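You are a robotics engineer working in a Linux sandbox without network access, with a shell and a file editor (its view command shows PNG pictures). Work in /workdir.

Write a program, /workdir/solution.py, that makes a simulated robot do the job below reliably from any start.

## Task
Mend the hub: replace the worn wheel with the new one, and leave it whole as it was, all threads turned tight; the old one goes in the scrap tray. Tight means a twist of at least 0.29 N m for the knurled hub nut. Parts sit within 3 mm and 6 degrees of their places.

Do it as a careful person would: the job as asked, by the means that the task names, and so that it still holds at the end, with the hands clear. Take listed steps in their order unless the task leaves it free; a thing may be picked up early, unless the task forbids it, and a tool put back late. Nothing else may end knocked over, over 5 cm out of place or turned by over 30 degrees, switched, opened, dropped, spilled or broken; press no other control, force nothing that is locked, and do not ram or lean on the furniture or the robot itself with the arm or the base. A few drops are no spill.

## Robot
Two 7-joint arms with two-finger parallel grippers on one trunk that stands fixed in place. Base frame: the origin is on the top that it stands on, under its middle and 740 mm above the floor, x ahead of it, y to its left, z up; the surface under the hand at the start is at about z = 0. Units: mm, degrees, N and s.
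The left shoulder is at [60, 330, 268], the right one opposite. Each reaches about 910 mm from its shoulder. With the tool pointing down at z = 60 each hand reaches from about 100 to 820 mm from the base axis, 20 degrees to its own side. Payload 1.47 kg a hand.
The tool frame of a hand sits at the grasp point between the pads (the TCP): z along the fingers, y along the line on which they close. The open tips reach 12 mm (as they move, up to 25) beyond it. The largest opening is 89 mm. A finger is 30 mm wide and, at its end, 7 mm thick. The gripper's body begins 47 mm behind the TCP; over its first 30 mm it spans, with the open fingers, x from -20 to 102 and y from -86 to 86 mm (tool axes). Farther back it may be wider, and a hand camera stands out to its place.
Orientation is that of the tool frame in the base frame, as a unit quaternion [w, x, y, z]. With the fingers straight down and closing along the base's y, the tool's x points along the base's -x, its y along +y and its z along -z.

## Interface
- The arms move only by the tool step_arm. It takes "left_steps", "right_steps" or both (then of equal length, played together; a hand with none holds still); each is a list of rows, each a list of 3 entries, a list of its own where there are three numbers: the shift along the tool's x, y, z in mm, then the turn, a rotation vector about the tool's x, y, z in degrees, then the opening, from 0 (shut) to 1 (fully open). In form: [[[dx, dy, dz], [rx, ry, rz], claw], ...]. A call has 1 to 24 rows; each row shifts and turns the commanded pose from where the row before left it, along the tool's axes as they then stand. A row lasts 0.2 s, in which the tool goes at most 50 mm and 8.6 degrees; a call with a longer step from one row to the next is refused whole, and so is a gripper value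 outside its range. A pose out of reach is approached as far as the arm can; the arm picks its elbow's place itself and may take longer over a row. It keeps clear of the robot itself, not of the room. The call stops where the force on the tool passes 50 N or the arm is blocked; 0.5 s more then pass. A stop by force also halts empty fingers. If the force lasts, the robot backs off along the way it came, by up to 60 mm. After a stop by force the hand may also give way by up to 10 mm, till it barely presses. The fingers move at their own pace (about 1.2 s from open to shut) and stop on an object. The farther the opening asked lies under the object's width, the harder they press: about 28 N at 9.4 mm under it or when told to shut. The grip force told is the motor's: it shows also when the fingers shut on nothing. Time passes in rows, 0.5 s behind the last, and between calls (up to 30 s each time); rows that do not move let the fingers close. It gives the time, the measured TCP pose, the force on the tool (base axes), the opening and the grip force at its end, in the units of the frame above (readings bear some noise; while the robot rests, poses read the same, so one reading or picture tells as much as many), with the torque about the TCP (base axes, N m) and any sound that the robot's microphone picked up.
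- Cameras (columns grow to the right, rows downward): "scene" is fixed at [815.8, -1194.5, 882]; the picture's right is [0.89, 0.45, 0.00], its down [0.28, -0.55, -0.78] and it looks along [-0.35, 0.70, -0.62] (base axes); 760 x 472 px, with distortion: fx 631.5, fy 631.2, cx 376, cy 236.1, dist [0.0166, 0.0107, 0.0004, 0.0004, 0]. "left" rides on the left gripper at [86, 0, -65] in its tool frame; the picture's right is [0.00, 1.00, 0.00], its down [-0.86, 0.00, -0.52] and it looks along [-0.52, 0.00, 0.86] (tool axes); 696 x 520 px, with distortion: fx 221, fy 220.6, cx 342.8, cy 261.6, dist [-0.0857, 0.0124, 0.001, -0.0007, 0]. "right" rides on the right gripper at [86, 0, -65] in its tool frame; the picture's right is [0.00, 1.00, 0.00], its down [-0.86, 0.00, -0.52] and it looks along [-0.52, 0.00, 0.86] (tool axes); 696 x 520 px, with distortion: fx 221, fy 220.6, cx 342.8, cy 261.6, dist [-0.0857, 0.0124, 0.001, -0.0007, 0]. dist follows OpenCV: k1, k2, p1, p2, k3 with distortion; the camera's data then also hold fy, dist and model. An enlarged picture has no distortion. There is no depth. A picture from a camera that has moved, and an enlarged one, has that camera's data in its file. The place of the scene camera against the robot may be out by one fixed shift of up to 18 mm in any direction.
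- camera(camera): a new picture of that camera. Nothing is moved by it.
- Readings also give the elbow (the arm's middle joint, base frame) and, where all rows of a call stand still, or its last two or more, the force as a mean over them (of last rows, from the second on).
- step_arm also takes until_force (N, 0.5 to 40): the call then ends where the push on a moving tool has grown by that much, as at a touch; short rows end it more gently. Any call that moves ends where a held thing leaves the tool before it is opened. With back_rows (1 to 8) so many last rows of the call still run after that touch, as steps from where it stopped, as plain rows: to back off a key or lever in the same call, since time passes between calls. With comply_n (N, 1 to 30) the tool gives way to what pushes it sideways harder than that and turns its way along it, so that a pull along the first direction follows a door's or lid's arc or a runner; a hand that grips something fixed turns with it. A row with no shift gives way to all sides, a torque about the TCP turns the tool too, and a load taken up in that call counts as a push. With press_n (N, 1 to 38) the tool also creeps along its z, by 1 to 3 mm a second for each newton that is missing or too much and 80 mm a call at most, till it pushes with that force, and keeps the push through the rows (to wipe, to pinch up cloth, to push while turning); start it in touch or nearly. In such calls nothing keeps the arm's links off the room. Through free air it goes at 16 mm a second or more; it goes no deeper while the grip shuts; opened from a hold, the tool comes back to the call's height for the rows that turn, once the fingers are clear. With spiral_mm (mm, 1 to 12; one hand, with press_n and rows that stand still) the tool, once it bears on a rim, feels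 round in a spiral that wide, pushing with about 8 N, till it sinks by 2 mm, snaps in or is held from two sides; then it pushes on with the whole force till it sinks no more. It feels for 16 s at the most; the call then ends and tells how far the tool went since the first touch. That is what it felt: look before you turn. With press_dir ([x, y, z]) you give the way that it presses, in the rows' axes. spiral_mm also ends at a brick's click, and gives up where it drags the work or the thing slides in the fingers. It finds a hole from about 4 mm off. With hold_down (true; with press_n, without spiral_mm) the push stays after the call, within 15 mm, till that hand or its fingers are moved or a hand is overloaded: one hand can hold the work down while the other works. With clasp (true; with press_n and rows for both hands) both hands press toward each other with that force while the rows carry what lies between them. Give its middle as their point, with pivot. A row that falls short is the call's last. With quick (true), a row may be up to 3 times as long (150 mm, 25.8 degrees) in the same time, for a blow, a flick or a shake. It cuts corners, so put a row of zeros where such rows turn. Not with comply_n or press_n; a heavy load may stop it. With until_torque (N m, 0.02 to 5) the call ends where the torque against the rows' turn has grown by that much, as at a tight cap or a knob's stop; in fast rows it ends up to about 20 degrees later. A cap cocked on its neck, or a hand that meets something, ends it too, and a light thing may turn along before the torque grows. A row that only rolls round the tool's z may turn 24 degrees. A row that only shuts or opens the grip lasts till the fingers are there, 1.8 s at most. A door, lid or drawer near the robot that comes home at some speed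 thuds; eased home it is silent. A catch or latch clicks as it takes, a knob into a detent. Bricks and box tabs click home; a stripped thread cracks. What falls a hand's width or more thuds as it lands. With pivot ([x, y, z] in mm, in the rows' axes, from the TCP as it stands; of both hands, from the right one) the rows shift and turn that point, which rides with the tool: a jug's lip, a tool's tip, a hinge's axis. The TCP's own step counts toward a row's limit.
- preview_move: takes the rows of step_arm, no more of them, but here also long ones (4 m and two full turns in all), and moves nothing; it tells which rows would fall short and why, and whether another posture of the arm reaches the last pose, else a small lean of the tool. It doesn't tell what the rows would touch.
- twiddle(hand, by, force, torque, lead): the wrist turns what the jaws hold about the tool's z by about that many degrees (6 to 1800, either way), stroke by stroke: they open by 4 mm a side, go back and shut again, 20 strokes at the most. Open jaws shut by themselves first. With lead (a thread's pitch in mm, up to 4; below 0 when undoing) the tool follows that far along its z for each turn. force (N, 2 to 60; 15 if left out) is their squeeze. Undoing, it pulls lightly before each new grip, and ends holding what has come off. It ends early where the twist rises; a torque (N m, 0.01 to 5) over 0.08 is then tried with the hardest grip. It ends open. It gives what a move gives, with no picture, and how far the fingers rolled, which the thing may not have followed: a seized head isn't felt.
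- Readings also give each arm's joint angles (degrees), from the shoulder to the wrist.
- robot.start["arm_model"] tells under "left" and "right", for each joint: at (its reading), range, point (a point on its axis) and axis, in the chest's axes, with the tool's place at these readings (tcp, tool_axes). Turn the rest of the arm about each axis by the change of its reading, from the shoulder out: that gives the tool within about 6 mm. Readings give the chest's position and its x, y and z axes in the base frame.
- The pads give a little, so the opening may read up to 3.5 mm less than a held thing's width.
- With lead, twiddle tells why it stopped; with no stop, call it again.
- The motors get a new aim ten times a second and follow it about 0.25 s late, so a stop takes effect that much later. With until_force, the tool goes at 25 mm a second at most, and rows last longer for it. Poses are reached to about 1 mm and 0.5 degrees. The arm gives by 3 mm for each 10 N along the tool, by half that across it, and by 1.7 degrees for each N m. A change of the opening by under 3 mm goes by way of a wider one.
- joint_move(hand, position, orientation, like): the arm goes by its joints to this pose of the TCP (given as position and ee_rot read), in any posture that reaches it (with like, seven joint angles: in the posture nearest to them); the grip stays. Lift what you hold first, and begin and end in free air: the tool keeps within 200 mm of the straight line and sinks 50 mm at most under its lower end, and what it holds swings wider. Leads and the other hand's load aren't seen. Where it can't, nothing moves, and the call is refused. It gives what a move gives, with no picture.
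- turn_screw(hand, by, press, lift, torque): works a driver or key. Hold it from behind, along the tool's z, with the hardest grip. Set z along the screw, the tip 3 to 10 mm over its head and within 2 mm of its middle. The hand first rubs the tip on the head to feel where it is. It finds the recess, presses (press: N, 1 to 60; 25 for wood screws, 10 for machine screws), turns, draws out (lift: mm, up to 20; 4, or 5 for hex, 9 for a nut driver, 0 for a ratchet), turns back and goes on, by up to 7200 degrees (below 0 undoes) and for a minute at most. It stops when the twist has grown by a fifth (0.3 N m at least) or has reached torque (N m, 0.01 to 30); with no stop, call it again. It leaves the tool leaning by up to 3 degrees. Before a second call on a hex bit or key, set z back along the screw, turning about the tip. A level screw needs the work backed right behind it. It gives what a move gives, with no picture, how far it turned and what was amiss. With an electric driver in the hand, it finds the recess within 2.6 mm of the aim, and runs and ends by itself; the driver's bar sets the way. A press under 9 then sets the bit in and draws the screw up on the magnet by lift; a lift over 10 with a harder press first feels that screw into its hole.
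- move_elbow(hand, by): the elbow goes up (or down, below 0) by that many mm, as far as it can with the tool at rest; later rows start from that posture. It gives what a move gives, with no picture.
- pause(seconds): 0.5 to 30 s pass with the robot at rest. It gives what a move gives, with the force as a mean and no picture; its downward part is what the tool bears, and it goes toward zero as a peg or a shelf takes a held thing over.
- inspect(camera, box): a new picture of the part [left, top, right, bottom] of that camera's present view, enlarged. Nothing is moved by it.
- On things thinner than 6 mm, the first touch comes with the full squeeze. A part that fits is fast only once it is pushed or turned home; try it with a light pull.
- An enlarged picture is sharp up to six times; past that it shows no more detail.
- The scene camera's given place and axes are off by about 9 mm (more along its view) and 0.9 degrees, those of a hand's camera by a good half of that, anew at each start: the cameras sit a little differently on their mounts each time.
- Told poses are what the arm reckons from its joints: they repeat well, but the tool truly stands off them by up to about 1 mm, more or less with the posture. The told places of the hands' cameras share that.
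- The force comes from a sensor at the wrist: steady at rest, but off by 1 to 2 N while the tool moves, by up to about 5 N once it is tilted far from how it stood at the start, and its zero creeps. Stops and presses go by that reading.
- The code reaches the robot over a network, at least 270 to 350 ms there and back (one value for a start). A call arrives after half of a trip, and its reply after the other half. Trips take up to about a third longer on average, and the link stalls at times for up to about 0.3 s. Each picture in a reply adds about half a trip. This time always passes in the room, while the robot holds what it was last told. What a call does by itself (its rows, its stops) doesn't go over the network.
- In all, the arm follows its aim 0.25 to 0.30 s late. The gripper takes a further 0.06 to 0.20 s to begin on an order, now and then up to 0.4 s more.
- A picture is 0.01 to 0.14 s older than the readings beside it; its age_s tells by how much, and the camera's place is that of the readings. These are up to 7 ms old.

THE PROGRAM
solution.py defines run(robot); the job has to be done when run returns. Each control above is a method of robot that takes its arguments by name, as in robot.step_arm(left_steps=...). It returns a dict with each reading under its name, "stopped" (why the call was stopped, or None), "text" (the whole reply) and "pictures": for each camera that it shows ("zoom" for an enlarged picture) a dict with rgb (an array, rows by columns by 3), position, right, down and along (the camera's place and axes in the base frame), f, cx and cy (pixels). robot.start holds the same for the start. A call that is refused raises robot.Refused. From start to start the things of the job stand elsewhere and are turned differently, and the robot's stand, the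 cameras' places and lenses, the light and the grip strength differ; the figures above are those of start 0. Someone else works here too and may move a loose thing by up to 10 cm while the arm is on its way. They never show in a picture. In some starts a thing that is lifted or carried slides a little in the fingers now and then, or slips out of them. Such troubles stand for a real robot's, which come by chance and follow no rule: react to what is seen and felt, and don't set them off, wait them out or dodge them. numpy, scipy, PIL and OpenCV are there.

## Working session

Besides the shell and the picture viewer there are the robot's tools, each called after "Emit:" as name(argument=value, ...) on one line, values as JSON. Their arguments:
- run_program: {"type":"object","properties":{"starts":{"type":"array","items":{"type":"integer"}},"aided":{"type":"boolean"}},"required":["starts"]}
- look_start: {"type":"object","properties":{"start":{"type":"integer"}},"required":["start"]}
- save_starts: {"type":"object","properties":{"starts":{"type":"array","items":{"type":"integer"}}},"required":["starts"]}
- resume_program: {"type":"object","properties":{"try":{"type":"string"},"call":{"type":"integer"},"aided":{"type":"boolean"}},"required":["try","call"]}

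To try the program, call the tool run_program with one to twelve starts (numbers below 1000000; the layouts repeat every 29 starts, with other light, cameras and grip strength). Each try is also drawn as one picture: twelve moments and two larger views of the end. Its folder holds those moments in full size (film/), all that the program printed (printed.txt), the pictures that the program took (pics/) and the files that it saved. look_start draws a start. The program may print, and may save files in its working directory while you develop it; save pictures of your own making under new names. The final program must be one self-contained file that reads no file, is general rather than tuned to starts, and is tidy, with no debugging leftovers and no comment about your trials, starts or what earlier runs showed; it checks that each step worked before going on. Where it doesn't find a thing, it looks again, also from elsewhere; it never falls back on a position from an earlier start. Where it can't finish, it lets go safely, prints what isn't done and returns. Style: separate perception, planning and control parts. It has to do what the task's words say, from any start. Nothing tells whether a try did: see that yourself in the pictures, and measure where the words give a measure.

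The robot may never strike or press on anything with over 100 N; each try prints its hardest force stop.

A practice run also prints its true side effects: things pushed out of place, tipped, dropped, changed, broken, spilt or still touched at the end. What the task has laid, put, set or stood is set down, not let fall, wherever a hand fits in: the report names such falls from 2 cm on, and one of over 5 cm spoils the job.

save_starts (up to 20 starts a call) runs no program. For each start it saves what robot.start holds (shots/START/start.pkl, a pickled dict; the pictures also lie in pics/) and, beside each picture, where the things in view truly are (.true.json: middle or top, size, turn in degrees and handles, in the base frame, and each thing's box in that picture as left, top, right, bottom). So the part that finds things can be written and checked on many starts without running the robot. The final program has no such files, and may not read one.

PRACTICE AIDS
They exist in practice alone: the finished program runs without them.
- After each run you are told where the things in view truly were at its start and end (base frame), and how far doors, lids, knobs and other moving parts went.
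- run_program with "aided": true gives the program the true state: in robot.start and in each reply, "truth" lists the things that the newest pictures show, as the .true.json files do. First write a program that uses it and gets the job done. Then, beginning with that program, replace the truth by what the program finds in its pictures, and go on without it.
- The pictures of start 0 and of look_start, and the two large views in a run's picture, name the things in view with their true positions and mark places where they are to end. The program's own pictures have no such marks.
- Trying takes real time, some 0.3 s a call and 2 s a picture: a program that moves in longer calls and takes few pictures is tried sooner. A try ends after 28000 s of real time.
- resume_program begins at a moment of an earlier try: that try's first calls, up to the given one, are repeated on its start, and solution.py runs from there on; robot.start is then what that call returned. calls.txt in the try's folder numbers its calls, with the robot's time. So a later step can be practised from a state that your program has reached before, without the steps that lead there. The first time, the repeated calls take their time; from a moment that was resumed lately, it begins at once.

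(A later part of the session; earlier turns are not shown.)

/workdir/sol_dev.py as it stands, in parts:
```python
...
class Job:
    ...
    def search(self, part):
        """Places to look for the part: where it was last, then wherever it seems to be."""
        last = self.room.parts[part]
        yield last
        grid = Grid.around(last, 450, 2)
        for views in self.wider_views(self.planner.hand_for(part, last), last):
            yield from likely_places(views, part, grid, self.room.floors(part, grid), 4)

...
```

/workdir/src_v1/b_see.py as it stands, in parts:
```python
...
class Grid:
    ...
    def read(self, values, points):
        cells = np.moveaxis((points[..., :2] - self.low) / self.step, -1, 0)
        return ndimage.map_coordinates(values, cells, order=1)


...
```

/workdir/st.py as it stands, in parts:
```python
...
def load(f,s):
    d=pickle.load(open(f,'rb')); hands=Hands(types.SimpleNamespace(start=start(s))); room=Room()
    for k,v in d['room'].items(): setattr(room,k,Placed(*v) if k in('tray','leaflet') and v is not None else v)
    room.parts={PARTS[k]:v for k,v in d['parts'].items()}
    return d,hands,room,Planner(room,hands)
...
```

```bash
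cd /workdir && sed -n 960,1330p solution.py
```

```text
    """Moves the hands and keeps the newest readings."""

    ROWS_PER_CALL = 24

    def __init__(self, robot):
        self.robot = robot
        self.readings = dict(robot.start)
        self.claws = dict.fromkeys(SIDES, 1.0)
        self.arms = {side: Arm(side, robot.start) for side in SIDES}
        self.aims, self.aimed_axes = {}, {}
        for side in SIDES:
            self.start_afresh(side)

    def position(self, side):
        return np.array(self.readings[f"{side}_position"], float)

    def axes(self, side):
        return Rotation.from_quat(self.readings[f"{side}_ee_rot"], scalar_first=True).as_matrix()

    def pose(self, side):
        """The measured pose, its heading counted as the wrist is wound."""
        arm, place, (x, y, _) = self.arms[side], self.position(side), self.axes(side).T
        roughly = bearing(place - arm.shoulder) - arm.mirror * self.joints(side)[6]
        return pose(place, roughly + wrapped(bearing(x) - roughly), np.degrees(np.arcsin(-y[2])))

    def joints(self, side):
        return np.array(self.readings[f"{side}_joint angles"], float)

    def width(self, side):
        return self.readings[f"{side}_gripper_width"]

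    def force(self, side):
        return np.array(self.readings[f"{side}_ft_force"], float)

    def twist(self, side):
        """The torque on the tool about the upright."""
        return self.readings[f"{side}_wrist_torque"][2]

    def note(self, reply):
        self.readings.update(reply)
        for side in SIDES:
            if f"{side}_mean force" in reply:
                self.readings[f"{side}_ft_force"] = reply[f"{side}_mean force"]
        return reply

    def start_afresh(self, side):
        """Reckon the next move from where the hand is, not from where it was sent."""
        self.aims[side], self.aimed_axes[side] = self.pose(side), self.axes(side)

    def rows(self, side, path):
        """The path as steps along and about the tool's own axes."""
        rows, place, axes = [], self.aims[side][:3], self.aimed_axes[side]
        for target in path:
            shift = (target[:3] - place) @ axes
            twist = Rotation.from_matrix(axes.T @ tool_axes(target)).as_rotvec(degrees=True)
            rows.append([shift.round(4).tolist(), twist.round(4).tolist(), self.claws[side]])
            place, axes = target[:3], tool_axes(target)
        return rows

    def play(self, paths, **options):
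        """Send the hands along finely divided paths. True if a touch or twist
        that was asked for ended the move; any other stop is trouble."""
        length = max(map(len, paths.values()))
        for first in range(0, length, self.ROWS_PER_CALL):
            steps = {}
            for side, path in paths.items():
                part = path[first:first + self.ROWS_PER_CALL]
                steps[f"{side}_steps"] = self.rows(side, part)
                self.aims[side], self.aimed_axes[side] = part[-1], tool_axes(part[-1])
            reply = self.note(self.robot.step_arm(**steps, **options))
            fell_short = "out of reach" in reply["text"]
            if reply["stopped"] or fell_short or "comply_n" in options:
                for side in paths:
                    self.start_afresh(side)
            if fell_short:
                raise Trouble("a pose was out of reach")
            if reply["stopped"]:
                if not options.keys() & {"until_force", "until_torque"}:
                    raise Trouble(reply["stopped"])
                return True
        return False

    def move(self, side, *poses, stride=30.0, turning=8.0, settle=0, **options):
        """Go straight through the poses, by at most stride and turning in each row."""
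        path = divided([self.aims[side], *poses], stride, turning)
        return self.play({side: path + path[-1:] * settle}, **options)

    def continued(self, pairs):
        """The hands' present aims and then these pairs, with no jump in their headings."""
        pairs = np.array([[self.aims[side] for side in SIDES], *pairs])
        pairs[..., 3] = np.unwrap(pairs[..., 3], axis=0, period=360)
        return list(pairs)

    def both_can_reach(self, pairs):
        """Whether the robot itself expects to get through these pairs of poses."""
        paths = (divided(self.continued(pairs), stride, 45) for stride in range(10, 500, 5))
        path = np.array(next(path for path in paths if len(path) <= self.ROWS_PER_CALL))
        steps = {f"{side}_steps": self.rows(side, path[:, i]) for i, side in enumerate(SIDES)}
        return "fall short" not in self.robot.preview_move(**steps)["text"]

    def move_both(self, *pairs, stride=20.0, settle=0, **options):
        """As move, for pairs of poses; each hand turns the short way."""
        path = divided(self.continued(pairs), stride, 6.0)
        path = np.array(path + path[-1:] * settle)
        return self.play({side: path[:, i] for i, side in enumerate(SIDES)}, **options)

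    def swing(self, side, joints):
        """Go by the joints to this posture."""
        place, axes, _, _ = self.arms[side].frames(joints[None])
        try:
            reply = self.note(self.robot.joint_move(
                hand=side, position=place[0].tolist(), like=joints.tolist(),
                orientation=Rotation.from_matrix(axes[0]).as_quat(scalar_first=True).tolist()))
        except self.robot.Refused as refusal:
            raise Trouble(str(refusal)) from refusal
        self.start_afresh(side)
        if reply["stopped"]:
            raise Trouble(reply["stopped"])

    def open_to(self, side, opening):
        self.claws[side] = float(np.clip(opening / FULL_OPENING, 0, 1))
        self.play({side: [self.aims[side]]})


class Hold:
    """Both hands' hold on a wheel. It keeps their push on the rim steady, and
    makes up for the way in which the arms give under it."""

    PUSH = 18.0
    GIVE = 0.32         # of each arm, in mm for each newton of that push
    TURNING_GIVE = 2.0  # in degrees for each N m

    def __init__(self, hands, way, station):
        self.hands, self.way, self.station = hands, np.array(way), station
        self.gap = 3.0
        self.trim = np.zeros((2, 5))
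        self.idle_forces = None

    def go(self, *stations, stride=2.5, **options):
        self.station = stations[-1]
        pairs = [clasp_poses(station, self.gap) + self.trim for station in stations]
        return self.hands.move_both(*pairs, stride=stride, settle=3, **options)

    def way_to(self, place):
        """The stations of the planned way from where the hands are to over this place."""
        here, there = (np.argmin(level_distance(self.way, at)) for at in (self.station, place))
        return self.way[np.linspace(here, there, abs(there - here) + 1).round().astype(int)]

    def forces(self):
        return np.array([self.hands.force(side) - self.hands.axes(side) @ idle
                         for side, idle in zip(SIDES, self.idle_forces)])

    def push(self):
        left, right = self.forces() @ direction(self.station[3])
        return (left - right) / 2

    def weight(self):
        """What the hands bear; below zero where they press down."""
        return -self.forces()[:, 2].sum()

    def errors(self):
        """How far each hand stands from where it would just touch a wheel at the station."""
        return [self.hands.position(side) for side in SIDES] - clasp_poses(self.station)[:, :3]

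    def has_wheel(self):
        return self.idle_forces is not None and self.push() > 5

    def steady(self, by_feel=(False, False, False)):
        """Correct the next move by what is measured now. Along the axes on which something
        else holds the wheel, go by the forces; along the others, by the hands' places.
        An upright hand also turns till both its fingers bear on the rim."""
        if not self.has_wheel():
            raise Trouble("the wheel isn't between the hands")
        apart = np.outer([1, -1], direction(self.station[3]))
        yielding = self.GIVE * (self.forces() - self.PUSH * apart + 1.5 * UP)
        errors = self.errors() - apart * np.sum(self.errors() * apart) / 2
        placing = self.GIVE * (self.push() - self.PUSH) * apart - 0.7 * errors
        self.trim[:, :3] += np.clip(np.where(by_feel, yielding, placing), -2.5, 2.5)
        twists = vec(*map(self.hands.twist, SIDES)) * [self.station[4] == 0, True]
        self.trim[:, 3] += self.TURNING_GIVE * (twists - np.clip(twists, -0.1, 0.1))

    def take(self, station):
        """Come down on both sides of the wheel and close in on it."""
        self.gap = 6.0
        self.go(shifted(station, 22 * UP), stride=20)
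        if self.go(station, stride=4, until_force=8):
            raise Trouble("the fingers met something at the wheel")
        self.idle_forces = [self.hands.force(side) @ self.hands.axes(side) for side in SIDES]
        for self.gap in (-2.0, -4.0, -6.5):
            self.go(station)
            if self.has_wheel():
                break
        for _ in range(4):
            self.steady(by_feel=(True, True, True))
            self.go(station)
        off = at_height(self.errors().mean(0), 0.0)
        self.station = shifted(station, off)
        self.trim[:, :3] -= off

    def lift(self):
        """Ease the wheel off what it sits on, and raise it."""
        for by in (3, 5, 8):
            self.go(shifted(self.station, by * UP), stride=1.7)
            self.steady(by_feel=(True, True, False))
        self.go(raised_to(self.station, WHEEL_CARRIED_AT), stride=6)
        self.steady()

    def carry(self, goal):
        way = self.way_to(goal)
        for first in range(0, len(way), 2):
            self.go(*way[first:first + 2], stride=12)
            self.steady()

    def sink(self, goal):
        """Go down toward the goal in short steps till something takes the
        wheel's weight; how far above the goal that was."""
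        for z in (SPINDLE_TOP - 4, *(goal[2] + np.arange(26, -5, -3))):
            if z < self.station[2]:
                self.go(raised_to(goal, z), stride=8 if self.station[2] - z > 4 else 1.6)
                if self.weight() < -1:
                    break
                self.steady()
        return self.station[2] + self.errors()[:, 2].mean() - goal[2]

    def set_down(self, goal, play):
        """Bring the wheel down to the goal, trying beside it by this play where it catches."""
        for aside in tries_round(1.2 * play, rings=2):
            target = shifted(goal, aside)
            self.go(raised_to(target, self.station[2]))
            if self.sink(target) < 2 + play:
                return
            self.go(shifted(self.station, 6 * UP))
        raise Trouble("the wheel doesn't go down to its place")

    def transfer(self, start, goal, play):
        """Move the wheel; if that fails with it still held, put it back."""
        self.take(start)
        start = self.station
        try:
            self.lift()
            self.carry(goal)
            self.set_down(goal, play)
        except Trouble:
            if self.has_wheel():
                self.lift()
                self.carry(start)
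                self.set_down(start, 1.5)
            raise

    def release(self):
        """Take the hands off the rim as they stand, and raise them together."""
        errors = self.errors()
        self.station = shifted(self.station, errors.mean(0))
        self.trim[:, :3] = (errors - errors.mean(0)) * self.has_wheel()
        self.gap = max(self.gap, 2.5)
        self.go(shifted(self.station, 0.5 * UP), stride=1.5)
        self.go(shifted(self.station, 16 * UP), stride=4)
        self.go(raised_to(self.station, WHEEL_CARRIED_AT), stride=20)


# =============================================================================
# The job
# =============================================================================

class Job:
    """The steps of the wheel change. Each begins by looking, so each can be tried again."""

    LOOKOUTS = {"left": vec(270, -20, 430), "right": vec(330, -400, 430)}
    WAITING = {"left": pose(vec(270, 40, 400), -50), "right": pose(vec(300, -500, 400), -35)}
    ATTEMPTS = 8
    TWIST_AIM, TWIST_ENOUGH = 0.47, 0.38    # both leave a margin over the 0.29 asked for

    def __init__(self, robot):
        self.hands, self.room = Hands(robot), Room()
        self.planner = Planner(self.room, self.hands)
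        self.cameras = {side: Camera(robot, side, self.hands) for side in SIDES}
        self.hub_by = {}            # the hub's axis as each arm reckons it
        self.sighting_error = {}    # of each small part when it is seen in the fingers
        self.flat = None            # the bearing of the spindle's flat
        self.headings = {}          # of the hand as it parked each small part
        self.holder = WORKER        # the hand that last took hold of a small part
        self.carried = None         # that part, once it has been lifted
        self.failures = 0           # of the present step

    # ---- getting about ------------------------------------------------------

    def travel(self, side, target=None, joints=None):
        """Bring an empty hand to a pose or a posture: straight if it is near, else by the joints."""
        self.hands.start_afresh(side)
        if joints is None:
            gap = np.abs(self.hands.pose(side) - target)
            if gap[:3].max() < 60 and gap[3:].max() < 20:
                if gap.max() > 1:
                    self.hands.move(side, target, settle=1)
                return
            joints = self.hands.arms[side].upright(target[None])[0][0]
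        for posture in self.planner.route(side, joints):
            self.hands.swing(side, posture)

    def stand_by(self, side):
        if np.abs(self.hands.pose(side) - self.WAITING[side]).max() > 10:
            self.travel(side, self.WAITING[side])

    def make_room_for(self, side):
        self.stand_by(SIDES[side == "left"])

    def easy_heading(self, side, place):
        return bearing(place - self.hands.arms[side].shoulder)

    # ---- looking ------------------------------------------------------------

    def look_round(self):
        """See the bench from both hands, and bring the room up to date."""
        views = []
        for side in SIDES:
            for heading in (-170, -90, 0):
                self.travel(side, pose(self.LOOKOUTS[side], heading))
                views.append(self.cameras[side].whole())
        room = self.room
        room.bench = bare_bench(views)
        room.wall = find_wall(room.bench)
        room.leaflet = find_leaflet(room.bench, room.wall)
        room.tray = find_tray(views)
        if room.tray is None:
            raise Trouble("the scrap tray isn't to be seen")
        return views

    def survey(self):
        if self.room.bench is None:
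            for side in SIDES:
                self.hands.move(side, raised_to(self.hands.aims[side], self.LOOKOUTS[side][2]))
        views = self.look_round()
        found = {}
        for wheel, z in ((WORN_WHEEL, WORN_WHEEL.seat), (NEW_WHEEL, REST_SEAT)):
            found[wheel] = likely_places(views, wheel, WORK_AREA, [(z, True)], 3)
            if not found[wheel]:
                raise Trouble(f"the {wheel.name} isn't to be seen")
        self.room.rest = self.room.parts[NEW_WHEEL] = found[NEW_WHEEL][0]
        self.set_hub(found[WORN_WHEEL][0])
        for side in ("right", "left"):
            self.calibrate(side)

    def set_hub(self, place):
        self.room.hub = at_height(place, 0.0)
        for part in (WORN_WHEEL, *SMALL_PARTS):
            self.room.parts[part] = self.room.seat_of(part)

    def calibrate(self, side):
        """Learn the camera's mount and the hub's place by seeing its wheel from four sides."""
        camera, seat = self.cameras[side], self.room.seat_of(WORN_WHEEL)
        camera.mount = np.zeros(6)
        views, sightings = [], []
        self.make_room_for(side)
        for angle, z, aside in ((135, 200, 30), (45, 310, 60), (-45, 200, 60), (-135, 310, 30)):
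            self.travel(side, self.planner.best_pose(
                side, at_height(seat, z), self.easy_heading(side, seat) + angle, aside))
            views.append(camera.close_up(seat, WORN_WHEEL.radius + 22))
            sighting, share = fit_rings(views[-1], WHEEL_RINGS[:1], seat, 25)
            if share < 0.5:
                raise Trouble("the hub isn't where it seemed to be")
            sightings.append(sighting)
        mount, self.hub_by[side], misfit = fit_mount(views, sightings, WORN_WHEEL.seat)
        if misfit > 3:
            raise Trouble("the views of the hub don't agree")
        camera.mount = mount
        self.set_hub(self.hub_by[side])

    def sight(self, side, part, guess, reach=15):
        """Where the hand's camera now sees the part, near the guess; and the view."""
        view = self.cameras[side].close_up(guess + part.height * UP, part.radius + reach)
        place, share = fit_rings(view, part.rings, guess, reach)
```

```bash
cd /workdir && sed -n 1330,1740p solution.py
```

```text
        place, share = fit_rings(view, part.rings, guess, reach)
        if (share < (0.35 if part in WHEELS else 0.55) or abs(place[2] - guess[2]) > 9
                or not has_colour_of(view, part, place)):
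            raise Trouble(f"the {part.name} isn't seen where it should be")
        return place, view

    def check_still_there(self, side, part):
        place, _ = self.sight(side, part, self.room.parts[part])
        if level_distance(place, self.room.parts[part]) > 6:
            raise Trouble(f"the {part.name} has been moved")

    def look_at(self, part, guess):
        """Go over the guess and sight the part there. A camera tells distance
        least well, so the guess's height is kept if the part seems to lie at it."""
        side, wheel = self.planner.hand_for(part, guess), part in WHEELS
        above = at_height(guess, max(OVER_ALL, guess[2] + (140 if wheel else 70)))
        heading = self.headings.pop(part, self.easy_heading(side, guess) + 40 * self.failures)
        self.make_room_for(side)
        self.travel(side, self.planner.best_pose(side, above, heading, 45 if wheel else 0))
        place, view = self.sight(side, part, guess)
        if -4.5 < place[2] - guess[2] < 2.5:
            ray = place + part.height * UP - view.position
            place = place + ray * (guess[2] - place[2]) / ray[2]
        return place

    def wider_views(self, side, place):
        """Sets of views to search in: from well above the place, then of the whole bench."""
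        views = []
        for angle in (-60, 60):
            with suppress(Trouble):
                self.travel(side, self.planner.best_pose(
                    side, at_height(place, 250), self.easy_heading(side, place) + angle, 70))
            views.append(self.cameras[side].whole())
        yield views
        yield self.look_round()

    def search(self, part):
        """Places to look for the part: where it was last, then wherever it seems to be."""
        last = self.room.parts[part]
        yield last
        grid = Grid.around(last, 450, 2)
        for views in self.wider_views(self.planner.hand_for(part, last), last):
            yield from likely_places(views, part, grid, self.room.floors(part, grid), 4)

    def locate(self, part):
        """Find the part, and leave a hand above it."""
        for guess in self.search(part):
            with suppress(Trouble):
                self.room.parts[part] = self.look_at(part, guess)
                return self.room.parts[part]
        raise Trouble(f"the {part.name} isn't to be found")

    def locate_tray(self):
        """Go over the tray, following it if it has been moved, and see exactly how it stands."""
        side = "right"
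        self.make_room_for(side)
        for _ in range(3):
            last = self.room.tray.place
            self.travel(side, self.planner.best_pose(
                side, at_height(last, 290), self.easy_heading(side, last), 40))
            view = self.cameras[side].whole()
            tray = find_tray([view])
            if tray is None:
                self.look_round()
                continue
            self.room.tray = fit_tray(view, tray)
            if level_distance(tray.place, last) < 25:
                return
        raise Trouble("the scrap tray isn't to be found")

    # ---- the small parts ----------------------------------------------------

    def grip(self, part, squeeze=20.0):
        """Shut the fingers to this much under the part's width, and make sure of it."""
        self.hands.open_to(self.holder, 2 * part.radius - squeeze)
        self.check_grip(part)

    def check_grip(self, part):
        if not -4.5 < self.hands.width(self.holder) - 2 * part.radius < 2.5:
            self.carried = None
            raise Trouble(f"the {part.name} isn't in the fingers")

    def release(self, part):
        self.hands.open_to(self.holder, 2 * part.radius + 14)
        self.carried = None

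    def rise(self, side):
        """Lift an empty hand straight up, clear of everything, and open it."""
        self.hands.start_afresh(side)
        here = self.hands.aims[side]
        if here[2] < OVER_ALL - 2:
            self.hands.move(side, raised_to(here, OVER_ALL))
        if self.hands.claws[side] < 1:
            self.hands.open_to(side, FULL_OPENING)

    def lower(self, side, target, force=4.0):
        """Go down to the pose, slowly at the last; how far above it a touch ended that."""
        near = shifted(target, 8 * UP)
        touched = self.hands.aims[side][2] > near[2] + 3 and self.hands.move(
            side, near, stride=5, until_force=10)
        if not touched:
            self.hands.move(side, target, stride=1.5, until_force=force)
        return self.hands.position(side)[2] - target[2]

    def take_hold(self, part):
        """Find a small part and grip it round its rim."""
        place = self.locate(part)
        side = self.holder = self.planner.hand_for(part, place)
        self.make_room_for(side)
        if self.room.is_seated(part):
            place = self.room.seat_of(part)
        target = self.planner.best_pose(side, place + grip_height(part) * UP,
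                                        self.hands.pose(side)[3], without=self.room.stack_at(place))
        self.travel(side, raised_to(target, OVER_ALL))
        self.hands.claws[side] = (2 * part.radius + 18) / FULL_OPENING
        self.hands.move(side, shifted(target, (part.height + 8) * UP), stride=25, settle=1)
        self.check_still_there(side, part)
        if self.hands.move(side, target, stride=4, until_force=8):
            raise Trouble(f"the fingers met something at the {part.name}")
        self.grip(part)

    def offset_in_hand(self, part):
        """Where the held part's underside is seen to be in the tool frame, and the view."""
        side = self.holder
        place, view = self.sight(side, part, self.hands.position(side) - grip_height(part) * UP, 10)
        return (place - self.hands.position(side)) @ self.hands.axes(side), place, view

    def learn_seat(self, part):
        """With the part gripped on the spindle, note how it looks from the hand."""
        side = self.holder
        offset, place, view = self.offset_in_hand(part)
        true_offset = (self.room.seat_of(part) - self.hands.position(side)) @ self.hands.axes(side)
        self.sighting_error[part] = offset - true_offset
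        if part is COLLAR:
            self.flat = find_mark(view, place)
            if self.flat is None:
                raise Trouble("the collar's mark isn't to be seen")

    def lift(self, part):
        side = self.holder
        here = self.hands.aims[side]
        clear = raised_to(here, SPINDLE_TOP + grip_height(part) + 14)
        self.carried = part
        self.hands.move(side, clear, stride=5 if level_distance(here, self.room.hub) < 15 else 15)
        self.check_grip(part)

    def pick_up(self, part):
        self.take_hold(part)
        if part not in self.sighting_error:
            self.learn_seat(part)
        heading = self.hands.aims[self.holder][3]
        on_thread = part is NUT and level_distance(self.room.parts[NUT], self.room.hub) < 5
        if on_thread:
            self.unscrew()
        self.lift(part)
        if on_thread:
            self.roll_to(heading)

    def park(self, part):
        """Set the held part down on a free piece of the bench."""
        side = self.holder
        *way, down = self.planner.parking_way(side, part)
        self.hands.move(side, *way, shifted(down, 18 * UP), stride=25)
        self.room.parts[part], self.headings[part] = at_height(down, 0.0), down[3]
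        self.check_grip(part)
        if self.lower(side, shifted(down, -2 * UP)) > 15:
            raise Trouble(f"something lies where the {part.name} was to go")
        self.release(part)
        self.rise(side)

    def take_off(self, part):
        self.pick_up(part)
        self.park(part)

    def aim_at_spindle(self, part):
        """Bring the held part over the spindle; the hand's pose for it on its seat."""
        side, hands = self.holder, self.hands
        over = self.planner.best_pose(side, at_height(self.room.hub, hands.aims[side][2]),
                                      self.easy_heading(side, self.room.hub))
        clear, way = self.planner.carrying_way(side, part, over)
        if clear < 0:
            raise Trouble(f"no clear way for the {part.name}")
        for _ in range(3):
            hands.move(side, *way, stride=25, settle=1)
            self.check_grip(part)
            offset, place, view = self.offset_in_hand(part)
            offset -= self.sighting_error[part]
            tilt = fit_tilt(view, part.rings, place, hands.axes(side)[:, 1])
            if abs(tilt) > 5 or abs(offset[0]) > 8:
                raise Trouble(f"the {part.name} has slid askew in the fingers")
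            hands.start_afresh(side)
            heading = hands.aims[side][3]
            if part is COLLAR:
                mark = find_mark(view, place)
                if mark is None:
                    raise Trouble("the collar's mark isn't to be seen")
                heading += wrapped(self.flat - mark)
            seated = hands.arms[side].unwound(pose(self.room.seat_of(part), heading))
            seated = shifted(seated, -tool_axes(seated) @ offset)
            way = [raised_to(seated, over[2])]
            if np.abs(way[0] - hands.aims[side]).max() < 3:
                return seated
        raise Trouble(f"the {part.name} won't stay still in the fingers")

    def slide_on(self, part, seated):
        """Take the held part down the spindle, giving way to it sideways, as far as
        its seat or its thread. Where it catches on the top, try beside that."""
        side, hands = self.holder, self.hands
        above = shifted(seated, (SPINDLE_TOP + 3 - part.seat) * UP)
        resting = shifted(seated, THREAD_LENGTH * UP * (part is NUT))
        for aside in tries_round(1.7, rings=1):
            hands.move(side, shifted(above, aside), stride=4, settle=2)
            hands.start_afresh(side)
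            hands.move(side, shifted(above, aside), settle=1)
            hands.move(side, shifted(resting, aside - 1.5 * UP), stride=1.5,
                       comply_n=1, until_force=12)
            self.check_grip(part)
            if hands.position(side)[2] - resting[2] < 2:
                return
            hands.move(side, raised_to(hands.aims[side], above[2]), stride=3, comply_n=1)
        raise Trouble(f"the {part.name} doesn't go on to the spindle")

    def put_on(self, part):
        self.pick_up(part)
        if self.holder != WORKER:
            self.park(part)
            self.pick_up(part)
        seated = self.aim_at_spindle(part)
        self.room.parts[part] = self.room.seat_of(part)
        self.slide_on(part, seated)
        self.release(part)
        if part is NUT:
            self.screw_on()
        self.rise(self.holder)
        self.check_seated(part)

    def check_seated(self, part):
        self.locate(part)
        if not self.room.is_seated(part):
            raise Trouble(f"the {part.name} isn't on its seat")

    # ---- the thread ---------------------------------------------------------

    def roll_to(self, heading, on_thread=False, turning=23.5, **options):
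        """Roll the working hand over the hub, rising and sinking with the thread if asked."""
        here = self.hands.aims[self.holder]
        lead = on_thread * PITCH * (heading - here[3]) / 360
        return self.hands.move(self.holder, pose(at_height(self.room.hub, here[2] + lead), heading),
                               turning=turning, **options)

    def regrip_nut(self, heading, squeeze=20.0):
        self.release(NUT)
        self.roll_to(heading, settle=1)
        self.grip(NUT, squeeze)

    def nut_is_caught(self):
        """Whether the thread keeps the hand from rising at a light pull."""
        side, hands = self.holder, self.hands
        here, before = hands.aims[side], hands.position(side)[2]
        hands.move(side, shifted(here, 5 * UP), stride=2, settle=2)
        caught = hands.position(side)[2] - before < 2.2
        if caught:
            hands.move(side, here)
        return caught

    def unscrew(self):
        low, high = self.planner.stroke(self.holder)
        for _ in range(int(8 * 360 / max(high - low, 90))):
            self.regrip_nut(low)
            self.roll_to(high, on_thread=True)
            if not self.nut_is_caught():
                return
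        raise Trouble("the nut doesn't come off")

    def screw_on(self):
        """Run the nut down with an easy grip till it is snug, then tighten it."""
        low, high = self.planner.stroke(self.holder)
        for _ in range(3 + int(6 * 360 / max(high - low, 90))):
            self.regrip_nut(high, squeeze=6.0)
            snug = self.roll_to(low, on_thread=True, until_torque=0.2)
            if snug and self.tighten(min((low + high) / 2 + 30, high)):
                return
        raise Trouble("the nut doesn't come tight")

    def tighten(self, heading):
        """Turn the nut on in short steps, reading the twist after each; whether it is tight."""
        self.regrip_nut(heading)
        greatest = 0.0
        for step in range(1, 26):
            self.roll_to(heading - 2.0 * step, on_thread=True, settle=2)
            greatest = max(greatest, self.hands.twist(self.holder))
            if greatest > self.TWIST_AIM:
                break
        self.release(NUT)
        return greatest > self.TWIST_ENOUGH

    # ---- the wheels ---------------------------------------------------------

    def join_hands(self, clasp, end):
        """Bring both hands to one end of the way; whether the robot agrees to all of it."""
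        try:
            self.part_hands()
            for side in SIDES:
                self.travel(side, joints=clasp.joints[side][end])
        except Trouble:
            return False
        pairs = [clasp_poses(station, -3.0) for station in clasp.stations]
        return self.hands.both_can_reach(pairs[end:]) and self.hands.both_can_reach(pairs[end::-1])

    def part_hands(self):
        with suppress(Trouble):
            self.stand_by("right")
        for side in SIDES:
            self.stand_by(side)
            self.rise(side)

    def carry_wheel(self, wheel, play):
        """Take the wheel between both hands to where it belongs, which has this much play.
        The hands meet and part at the hub's end of the way, where there is most room."""
        end = 1 if wheel is WORN_WHEEL else -2
        for clasp in self.planner.clasps(wheel)[:6]:
            if self.join_hands(clasp, end):
                break
        else:
            raise Trouble(f"the hands find no way with the {wheel.name}")
        start, *way, goal = clasp.stations
        if start[4]:
            self.hands.open_to("left", 0)
        hold = Hold(self.hands, way, clasp.stations[end])
        try:
            hold.go(*hold.way_to(start), stride=20)
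            self.check_still_there(HELPER, wheel)
            hold.transfer(start, goal, play)
        finally:
            ends = [at[:3] for at in (goal, start) if level_distance(at, hold.station) < 25]
            self.room.parts[wheel] = ends[0] if ends else at_height(hold.station, 0.0)
            hold.release()
            hold.go(*hold.way_to(clasp.stations[end]), stride=20)
            self.part_hands()

    def wheel_is_scrapped(self):
        along, across, z = self.room.tray.local(self.locate(WORN_WHEEL))
        return max(abs(along), abs(across)) < 40 and z < TRAY_FLOOR + 5

    def scrap_wheel(self):
        self.locate_tray()
        if self.failures and self.wheel_is_scrapped():
            return
        self.carry_wheel(WORN_WHEEL, play=5.0)
        if not self.wheel_is_scrapped():
            raise Trouble("the worn wheel doesn't lie in the tray")

    def fit_wheel(self):
        self.locate(NEW_WHEEL)
        self.carry_wheel(NEW_WHEEL, play=1.5)
        self.check_seated(NEW_WHEEL)

    # ---- the whole ----------------------------------------------------------

    def let_go(self):
        """After trouble: set down what is carried, and get both hands open and clear."""
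        for side in SIDES:
            self.hands.start_afresh(side)
        if self.carried is not None:
            with suppress(Trouble):
                self.lift(self.carried)
                self.park(self.carried)
        if self.carried is not None:
            with suppress(Trouble):
                self.lower(self.holder, raised_to(self.hands.aims[self.holder], 20))
        self.carried = None
        for side in SIDES:
            with suppress(Trouble):
                if 20 < self.hands.width(side) < 80:
                    self.hands.open_to(side, self.hands.width(side) + 12)
                self.rise(side)

    def attempt(self, step):
        """Try a step till it works; whether it did."""
        for self.failures in range(self.ATTEMPTS):
            try:
                step()
                return True
            except Trouble as trouble:
                print(f"Trouble: {trouble}.")
                self.let_go()
        return False

    def steps(self):
        return [("look over the bench", self.survey),
                *((f"take off the {part.name}", partial(self.take_off, part))
                  for part in SMALL_PARTS),
                ("put the worn wheel in the scrap tray", self.scrap_wheel),
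                ("fit the new wheel", self.fit_wheel),
                *((f"refit the {part.name}", partial(self.put_on, part))
                  for part in SMALL_PARTS[::-1]),
                ("take the hands away", self.part_hands)]


def run(robot):
    job = Job(robot)
    steps = job.steps()
    while steps and job.attempt(steps[0][1]):
        del steps[0]
    if steps:
        print("Not done:", "; ".join(name for name, _ in steps))
    else:
        print("The wheel is changed and the nut is tight.")
```

```bash
cd /workdir && cat lg.sh; cat src/z_log.py; ls runs/026_start41; grep -n -B28 -A6 "doesn't go on" runs/026_start41/log.txt | cut -c1-220 | head -70
```

```text
#!/bin/bash
# lg.sh try from to
sed -n "/$2/,/${3:-ZZZZ}/p" runs/$1/log.txt | sed -E 's/ w(88.[0-9]|89.[0-9]|0.[0-9])//g; s/ T-?0.0[0-3]? / /g; s/ step//; s/until_//; s/stopped in row ([0-9]+) \(([a-z]+) hand\)/STOP\1/; s/^([0-9]+) [0-9.]+/\1/' | cut -c1-${4:-150}


# ---- development only: logging wrapper ----
import pickle as _pickle, re as _re
_log = open("log.txt", "w", buffering=1)
_jl = open("joints.txt", "w", buffering=1)
np.set_printoptions(precision=1, suppress=True, linewidth=220)
def LOG(*a): print(*a, file=_log)
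class _Proxy:
    def __init__(s, robot): s.r = robot; s.start = robot.start; s.Refused = robot.Refused; s.n = 0; s.seen = {}
    def __getattr__(s, name):
        def call(**kw):
            s.n += 1
            r = getattr(s.r, name)(**kw)
            for x in r.get("truth") or []:
                v = [int(c) for c in (*x.get("centre", (0, 0, 0)), x.get("yaw", 0), x.get("tilt", 0))]
                if x["name"] in s.seen and np.abs(np.subtract(s.seen[x["name"]], v)).max() > 1: LOG("     truth", x["name"], v); s.seen[x["name"]] = v
                s.seen.setdefault(x["name"], v)
            if name in ("camera", "inspect"): return r
            if "left_joint angles" in r and "right_joint angles" in r: print(s.n, *r["left_joint angles"], *r["right_joint angles"], file=_jl)
            sides = [h for h in SIDES if h + "_steps" in kw or kw.get("hand") == h]
            opt = {k: v for k, v in kw.items() if k.startswith(("until", "press", "spiral", "comply"))}
            extra = [l[:150] for l in r["text"].split("\n") if l and not l.startswith(("left_", "right_", "chest", "time", "stopped", "head pan", "hardest press", "stops so far")) and "joints allow" not in l]
            line = f"{s.n} {r.get('time','')} {name[:4]}"
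            for h in sides:
                if h + "_position" not in r: continue
                x = Rotation.from_quat(r[h + "_ee_rot"], scalar_first=True).as_matrix()[:, 0]
                line += f" {h[0]}{np.array(r[h+'_position'])} h{bearing(x):.1f} F{np.array(r.get(h+'_mean force', r[h+'_ft_force']))} T{r[h+'_wrist_torque'][2]} w{r[h+'_gripper_width']}"
            LOG(_re.sub(r" +", " ", line).replace("[ ", "["), *([opt] if opt else []), (r["stopped"] or "")[:90], *extra)
            return r
        return call
def _trace(owner, name, show=lambda r: ""):
    f = getattr(owner, name) if not isinstance(owner, dict) else owner[name]
    def g(*a, **k):
        tag = " ".join(x.name if isinstance(x, Part) else x for x in a if isinstance(x, (Part, str)))
        if show is None:
            LOG("==", name, tag); j = a[0]
            _pickle.dump({k: v for k, v in j.__dict__.items() if k in ("hub_by", "flat")} | {"err": {p.name: v for p, v in j.sighting_error.items()}, "parts": {p.name: v for p, v in j.room.parts.items()},
              "room": {k: ((v.place, v.angle) if isinstance(v, Placed) else v) for k, v in j.room.__dict__.items() if k != "parts"}, "mount": {h: c.mount for h, c in j.cameras.items()}, "bal": {h: c.balance for h, c in j.cameras.items()}}, open(f"state{j.hands.robot.n}.pkl", "wb"))
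        try: r = f(*a, **k)
        except Trouble as e: LOG("  !!", name, tag, e); raise
        if show is not None: LOG("  ->", name, tag, show(r))
        return r
    if isinstance(owner, dict): owner[name] = g
    else: setattr(owner, name, g)
for _n in ("take_off", "put_on", "tighten", "scrap_wheel", "fit_wheel", "screw_on", "let_go"):
    if hasattr(Job, _n): _trace(Job, _n, None)
_trace(globals(), "fit_rings", lambda r: f"{r[0]} {r[1]:.2f}")
for _n in ("fit_tilt", "find_mark", "fit_mount", "find_tray", "fit_tray", "find_leaflet", "find_wall", "likely_places"): _trace(globals(), _n, str)
_trace(Job, "locate", str)
_trace(Planner, "clasps", lambda r: r and f"{r[0].merit:.1f} {r[0].stations[0]} {r[0].stations[-1]}")
_trace(Planner, "stroke", lambda r: np.array(r))
_run = run
def run(robot): _run(_Proxy(robot))
Job.ATTEMPTS = 5
calls.txt
film
film.png
joints.txt
log.txt
pics
printed.txt
solution.py
state105.pkl
state155.pkl
state206.pkl
state245.pkl
state252.pkl
state270.pkl
state286.pkl
state300.pkl
state32.pkl
state320.pkl
state77.pkl
state91.pkl
317-     truth outer flange [237, -132, 124, -46, 8]
318-229 480.4 step l[237.5 -132.6 139.3] h-69.5 F[0.1 -0.7 -2.4] T-0.02 w57.6 {'comply_n': 1} 
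319-     truth outer flange [237, -130, 124, -46, 8]
320-230 481.9 step l[237. -130.5 139.3] h-69.5 F[-0. -0.5 -2.5] T-0.02 w57.6 
321-231 483.1 step l[237. -130.6 139.6] h-69.1 F[-0.1 -0.6 -2.5] T-0.02 w57.6 
322-     truth outer flange [237, -131, 111, -46, 8]
323-232 486.6 step l[237.3 -131.5 126.2] h-69.1 F[0.2 -1.7 -2.2] T0.0 w57.6 {'comply_n': 1, 'until_force': 12} stopped in row 14 (left hand): the force on the tool changed by as much as was asked; the 
324-     truth outer flange [237, -132, 124, -46, 8]
325-233 488.4 step l[237.2 -132.1 139.9] h-69.1 F[-0.1 -0.5 -2.9] T-0.02 w57.6 {'comply_n': 1} 
326-234 489.9 step l[236.4 -132.3 138.8] h-69.1 F[-0.1 -0.4 -2.8] T-0.01 w57.6 
327-     truth outer flange [235, -132, 124, -46, 8]
328-235 491.2 step l[235.3 -132.1 139. ] h-69.1 F[-0.1 -0.3 -2.7] T-0.02 w57.6 
329-     truth outer flange [237, -131, 111, -46, 9]
330-236 494.5 step l[237.2 -131.7 126.7] h-69.5 F[1.2 -1.2 -2. ] T-0.02 w57.6 {'comply_n': 1, 'until_force': 12} stopped in row 13 (left hand): the force on the tool changed by as much as was asked; the 
331-     truth outer flange [237, -132, 124, -46, 9]
332-237 496.3 step l[237.3 -132.5 139.2] h-69.5 F[0.1 -0.4 -2.9] T-0.02 w57.6 {'comply_n': 1} 
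333-238 497.8 step l[237.2 -133.4 138.9] h-69.5 F[-0.1 -0.4 -2.8] T-0.01 w57.6 
334-239 499.1 step l[236. -133.7 139.5] h-69.0 F[0. -0.7 -2.4] T-0.02 w57.6 
335-     truth outer flange [237, -133, 115, -46, 14]
336-240 502.2 step l[237.4 -132.9 130. ] h-68.9 F[0.3 0.9 -2.6] T-0.01 w57.2 {'comply_n': 1, 'until_force': 12} stopped in row 12 (left hand): the force on the tool changed by as much as was asked; the 
337-     truth outer flange [237, -133, 124, -46, 14]
338-241 503.8 step l[237.2 -133.3 139.7] h-68.9 F[0. -0.3 -3. ] T-0.02 w57.2 {'comply_n': 1} 
339-242 505.3 step l[238.4 -133.5 139.1] h-68.9 F[-0.2 -0.5 -2.5] T-0.02 w57.2 
340-243 506.6 step l[238.4 -133.5 139.3] h-69.4 F[-0.3 -0.5 -2.6] T-0.01 w57.2 
341-     truth outer flange [238, -133, 114, -47, 16]
342-244 509.8 step l[238. -133.4 129.7] h-69.4 F[-0.8 1.1 -2.7] T-0.01 w57.2 {'comply_n': 1, 'until_force': 12} stopped in row 12 (left hand): the force on the tool changed by as much as was asked; the 
343-     truth outer flange [239, -135, 125, -47, 16]
344-245 511.4 step l[239.4 -134.9 139.9] h-69.4 F[-0.2 -0.2 -2.8] T-0.01 w57.2 {'comply_n': 1} 
345:  !! put_on outer flange the outer flange doesn't go on to the spindle
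346-== let_go 
347-     truth outer flange [238, -134, 135, -47, 16]
348-246 512.9 step l[238.6 -134.6 150.7] h-69.4 F[0. -0.1 -2.9] T-0.02 w57.2 
349-     truth outer flange [143, 33, 26, -2, 16]
350-247 516.6 step l[143.3 32.7 41.4] h-24.5 F[0.2 -0.3 -2.4] T0.0 w57.2 
351-     truth outer flange [143, 32, 14, -2, 16]
```

```bash
cd /workdir && python3 lint.py x; tail -25 runs/026_start41/log.txt | cut -c1-220
```

```text
long [527, 528, 840, 899, 950, 1247]
     truth knurled hub nut [237, -131, 112, -11, 0]
320 662.9 step l[237. -131.2 126.3] h-72.3 F[2.3 -1.3 -0.3] T-0.38 w48.0 {'until_torque': 0.2} stopped in row 9 (left hand): the torque grew by the amount asked; the commanded pose is n
== tighten 
321 664.4 step l[237.5 -130.1 126.2] h-71.4 F[0.2 -0.8 -0.8] T-0.02 w62.5 
322 665.9 step l[235.8 -130.2 127.1] h-41.2 F[0. -0.4 -0.7] T-0.03 w62.5 
323 667.5 step l[235.9 -130. 127.2] h-41.1 F[0. 0.1 -0.2] T-0.16 w48.0 
324 669.0 step l[236. -130.1 127.1] h-42.5 F[-0.2 0.2 1.9] T0.32 w48.0 
325 670.6 step l[236.2 -130.1 127. ] h-44.6 F[-0.1 -0. 2.2] T0.31 w47.5 
326 672.0 step l[236.1 -130. 127. ] h-46.9 F[-0.3 -0.7 0. ] T0.11 w47.5 
     truth knurled hub nut [237, -131, 112, -13, 0]
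327 673.5 step l[236.2 -130. 127. ] h-48.7 F[-0.2 -0.9 -0.4] T0.21 w47.5 
328 675.0 step l[236.2 -130. 127. ] h-50.6 F[-0.2 -0.7 -0.4] T0.1 w47.3 
329 676.5 step l[236.2 -129.9 127. ] h-52.9 F[-0.1 -0.6 -0.4] T0.04 w47.3 
330 678.0 step l[236.2 -129.9 127. ] h-55.0 F[-0.1 -0.3 -0.4] T-0.03 w46.9 
331 679.4 step l[236.3 -129.8 127. ] h-57.0 F[0. -0.4 0. ] T-0.11 w46.4 
332 680.9 step l[236.3 -129.8 127. ] h-58.5 F[-0.3 -0.8 -0.2] T0.45 w46.4 
     truth knurled hub nut [237, -131, 112, -16, 0]
333 682.3 step l[236.3 -129.7 127. ] h-60.3 F[-0.3 2.2 0.5] T0.52 w46.4 
334 683.8 step l[236.4 -130. 126.4] h-60.9 F[-0.1 0.7 -0.1] T-0.01 w61.6 
335 685.1 step l[235.4 -129.5 171.8] h-60.9 F[-0.3 -0.6 -0.9] T-0.02 w61.6 
336 686.8 step l[235.5 -129.8 172. ] h-60.9 F[-0.2 -0.6 -0.6] T-0.01 w88.9 
337 688.3 step l[236.4 -130.7 173. ] h-69.5 F[-0.5 -0.4 -0.6] T-0.02 w88.9 
  -> fit_rings  [ 236.3 -131.   103.7] 1.00
  -> locate hub nut [ 236.2 -130.6  103. ]
339 690.9 join l[270.9 40.4 400.7] h-50.2 F[-0.3 -0.9 -0.5] T-0.01 w88.9 
```

View /workdir/runs/026_start41/film.png

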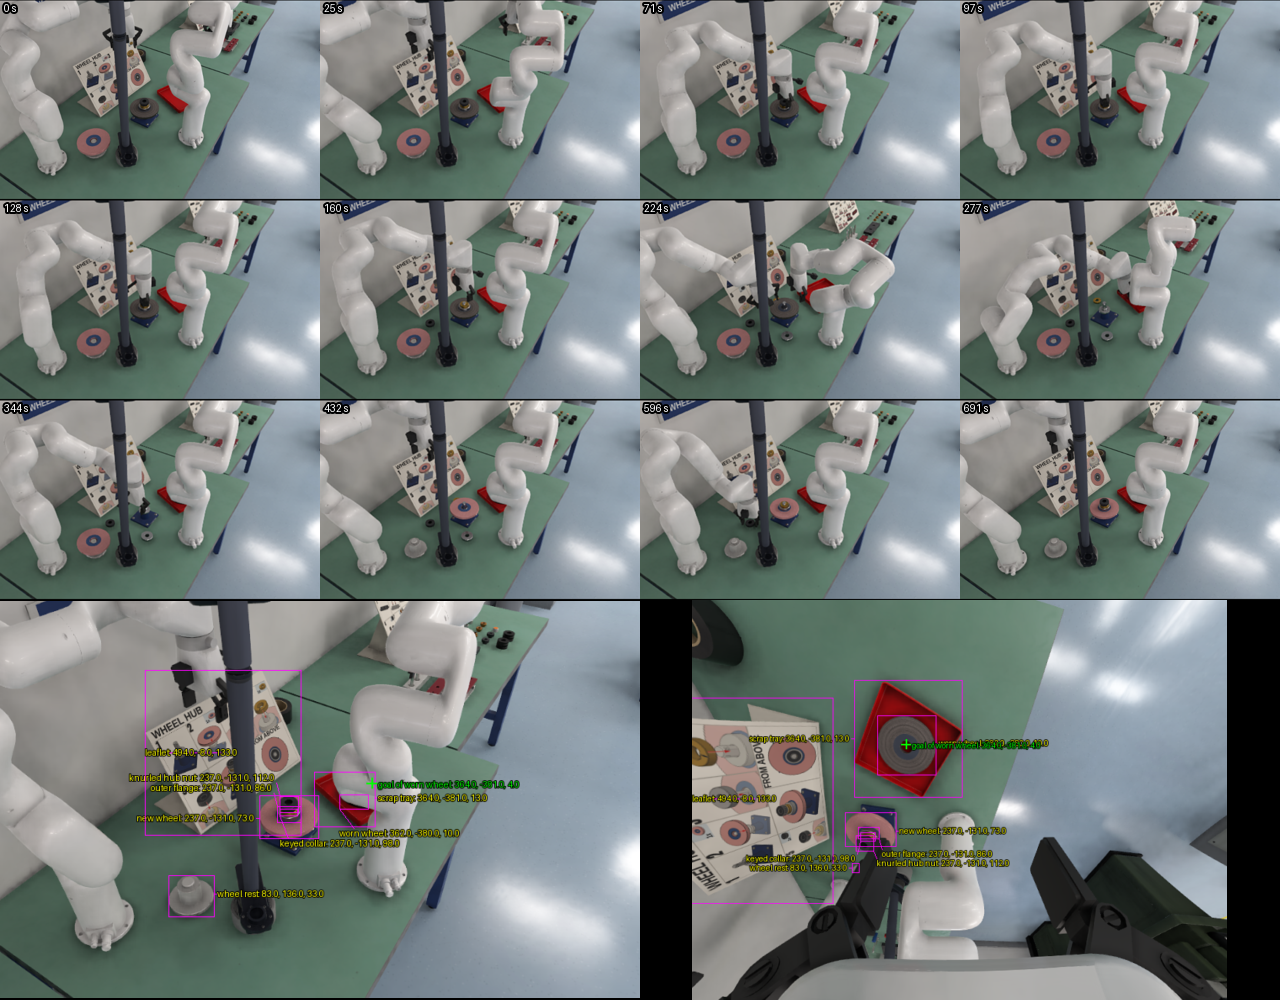

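```bash
cd /workdir && cat > tt.py <<'E'
import re,sys,glob
for d in sorted(sum((glob.glob(f"runs/{p}_*") for p in sys.argv[1:]),[])):
    try: L=open(d+"/log.txt").read().split("\n")
    except: continue
    idx=[i for i,l in enumerate(L) if l.startswith("== tighten")]
    if not idx: continue
    out=[]
    for l in L[idx[0]-2:]:
        if l.startswith("== tighten"): out.append("||")
        m=re.search(r"truth knurled hub nut \[(.*)\]",l)
        if m: out.append("<"+m.group(1).split(", ")[3]+">")
        m=re.search(r" h(-?[\d.]+) F\[.*\] T(-?[\d.]+) w([\d.]+)",l)
        if m and float(m.group(3))<55: out.append(m.group(2))
    print(d[5:]," ".join(out))
E
python3 tt.py 025 026; cat runs/026_start41/printed.txt; tail -5 runs/026_start41/calls.txt
```

```text
025_start0 <41> -0.1 || 0.02 <39> 0.16 <37> 0.29 <35> 0.24 <33> 0.24 <31> 0.3 <29> 0.22 <27> 0.22 0.34 <24> 0.35 <22> 0.68
025_start14 <-87> -0.25 || 0.19 0.31 <-89> 0.62
025_start20 <32> -0.21 || 0.04 <30> 0.2 <28> 0.27 0.28 <25> 0.19 <23> 0.39 <21> 0.35 0.45 <18> 0.36 <16> 0.54
025_start22 <-36> -0.02 || -0.12 0.34 0.17 0.26 0.22 0.13 0.06 0.45 <-38> 0.47 <-40> 0.59
025_start26 <-91> -0.17 || 0.04 0.08 0.19 0.4 0.43 <-94> 0.79
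025_start30 <-4> -0.05 || -0.14 0.28 0.3 0.19 0.26 0.12 0.11 0.09 0.45 <-6> 0.36 <-8> 0.31 <-10> 0.37 0.51
025_start31 <-117> 0.0 || -0.23 0.44 <-119> 0.7
026_start28 <27> -0.31 || 0.11 0.15 0.07 0.56
026_start32 <-22> -0.06 || 0.02 -0.01 <-25> 0.06 <-27> 0.23 <-29> 0.28 <-31> 0.03 <-33> 0.07 <-35> 0.12 <-37> 0.28 <-39> 0.54
026_start33 <40> -0.25 || 0.02 0.06 <37> 0.3 <35> 0.32 <33> 0.36 <31> 0.43 <29> 0.52
026_start34 <24> -0.28 || -0.11 0.25 0.13 0.1 0.29 <22> 0.26 0.39 <19> 0.46 <17> 0.44 <15> 0.53
026_start35 <64> -0.13 || -0.08 0.1 0.24 <61> 0.16 <59> 0.2 <57> 0.36 0.42 <54> 0.36 <52> 0.45 0.41 <49> 0.65
026_start36 <-5> -0.15 || -0.16 <-7> 0.25 0.37 <-10> 0.39 0.2 0.31 0.26 0.19 0.13 -0.07 0.36 <-13> 0.43 0.21 <-16> 0.29 <-18> 0.29 0.68 <-20>
026_start37 <-1> -0.16 || -0.03 0.21 <-4> 0.26 <-6> 0.31 0.27 0.11 0.07 -0.06 <-8> 0.2 0.32 <-11> 0.37 <-13> 0.45 <-15> 0.53
026_start38 <36> -0.25 || -0.08 0.07 0.15 <34> 0.33 <32> 0.24 <30> 0.21 <28> 0.33 0.32 <25> 0.6
026_start39 <18> -0.24 || -0.1 0.48
026_start41 <-11> -0.38 || -0.16 0.32 0.31 0.11 <-13> 0.21 0.1 0.04 -0.03 -0.11 0.45 <-16> 0.52
026_start42 <23> -0.14 || 0.04 0.31 0.27 0.16 0.23 0.11 0.1 0.25 0.42 <20> 0.34 <18> 0.47 <16> 0.34 0.68
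Trouble: the outer flange doesn't go on to the spindle.
The wheel is changed and the nut is tight.
335 685.1 s step_arm
336 686.8 s step_arm
337 688.3 s step_arm
338 688.6 s inspect
339 690.9 s joint_move
```

```bash
cd /workdir && sed -n 295,317p runs/026_start41/log.txt | cut -c1-200; python3 - <<'E'
import json,glob
for f in sorted(glob.glob('/workdir/shots/0/pics/*.true.json'))[:1]:
    for x in json.load(open(f)) if isinstance(json.load(open(f)),list) else json.load(open(f)).get('things',[]): print(x)
E
```

```text
216 455.8 step l[236.5 -130.3 149.9] h-69.2 F[0.2 -0.5 -2.7] T-0.02 w57.6 
  -> fit_rings  [ 235.4 -128.5  127. ] 1.00
  -> fit_tilt  -0.3904120889928143
     truth outer flange [237, -131, 123, -45, 1]
218 458.4 step l[237. -131.8 138.2] h-68.7 F[0. -0.5 -2.5] T-0.02 w57.6 
219 459.7 step l[238. -132.1 139.7] h-69.5 F[-0.1 -0.5 -2.5] T-0.01 w57.6 
     truth outer flange [237, -131, 111, -46, 7]
220 463.3 step l[237. -131.6 126.8] h-69.5 F[0.5 -1.7 -3. ] T-0.01 w57.6 {'comply_n': 1, 'until_force': 12} stopped in row 14 (left hand): the force on the tool changed by as much as was asked; the 
     truth outer flange [237, -131, 124, -46, 7]
221 465.1 step l[237.3 -131.6 140. ] h-69.5 F[0.1 -0.4 -2.7] T-0.01 w57.6 {'comply_n': 1} 
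     truth outer flange [239, -132, 123, -46, 7]
222 466.6 step l[239.2 -131.7 138.7] h-69.5 F[0.1 -0.6 -2.4] T-0.01 w57.6 
223 467.9 step l[238.8 -132.7 139.3] h-69.0 F[0. -0.4 -2.7] T-0.01 w57.6 
     truth outer flange [237, -132, 115, -46, 9]
224 470.9 step l[237.5 -132.3 130.5] h-69.0 F[-0.3 -0.4 -2.3] T-0.01 w57.6 {'comply_n': 1, 'until_force': 12} stopped in row 11 (left hand): the force on the tool changed by as much as was asked; the 
     truth outer flange [237, -132, 125, -46, 9]
225 472.4 step l[237.7 -132.4 140.1] h-69.0 F[0. -0.6 -2.6] T-0.01 w57.6 {'comply_n': 1} 
     truth outer flange [239, -131, 124, -46, 9]
226 473.8 step l[239.1 -130.6 139.2] h-69.0 F[0. -0.6 -2.5] T-0.02 w57.6 
227 475.1 step l[238. -130.5 139.3] h-69.5 F[0.1 -0.6 -2.7] T-0.01 w57.6 
     truth outer flange [237, -131, 111, -46, 8]
228 478.5 step l[237.4 -131.5 126.9] h-69.5 F[0.1 -2.3 -2.4] T-0.01 w57.6 {'comply_n': 1, 'until_force': 12} stopped in row 13 (left hand): the force on the tool changed by as much as was asked; the 
     truth outer flange [237, -132, 124, -46, 8]
{'name': 'new wheel', 'centre': [151.0, -47.0, 63.0], 'size': [150.0, 150.0, 13.0], 'yaw': -10.0, 'tilt': 0, 'foot_top_z': [56.0, 69.0], 'box': [287, 6, 400, 134]}
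{'name': 'outer flange', 'centre': [308.0, -202.0, 86.0], 'size': [58.0, 58.0, 14.0], 'yaw': -45.0, 'tilt': 0, 'foot_top_z': [79.0, 93.0], 'box': [231, 170, 268, 209]}
{'name': 'keyed collar', 'centre': [308.0, -202.0, 98.0], 'size': [44.0, 44.0, 10.0], 'yaw': -45.0, 'tilt': 0, 'foot_top_z': [93.0, 103.0], 'box': [238, 177, 262, 201]}
{'name': 'knurled hub nut', 'centre': [308.0, -202.0, 113.0], 'size': [48.0, 48.0, 19.0], 'yaw': -45.0, 'tilt': 0, 'foot_top_z': [103.0, 122.0], 'box': [225, 178, 260, 212]}
{'name': 'worn wheel', 'centre': [308.0, -202.0, 73.0], 'size': [150.0, 150.0, 13.0], 'yaw': -45.0, 'tilt': 0, 'foot_top_z': [66.0, 79.0], 'box': [205, 138, 298, 231]}
{'name': 'scrap', 'top': [513.0, -462.0, 4.0], 'size': [214.0, 204.0], 'yaw': -24.0}
{'name': 'scrap tray', 'centre': [513.0, -462.0, 13.0], 'size': [220.0, 210.0, 26.0], 'yaw': -24.0, 'tilt': 0, 'foot_top_z': [0.0, 26.0], 'box': [128, 213, 225, 315]}
{'name': 'wheel rest', 'centre': [151.0, -47.0, 33.0], 'size': [104.0, 104.0, 65.0], 'yaw': -10.0, 'tilt': 0, 'foot_top_z': [0.0, 65.0], 'box': [332, 63, 355, 88]}
{'name': 'leaflet', 'centre': [573.0, -105.0, 133.0], 'size': [420.0, 193.0, 265.0], 'yaw': -41.0, 'tilt': 0, 'foot_top_z': [0.0, 265.0], 'box': [255, 203, 428, 426]}
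```

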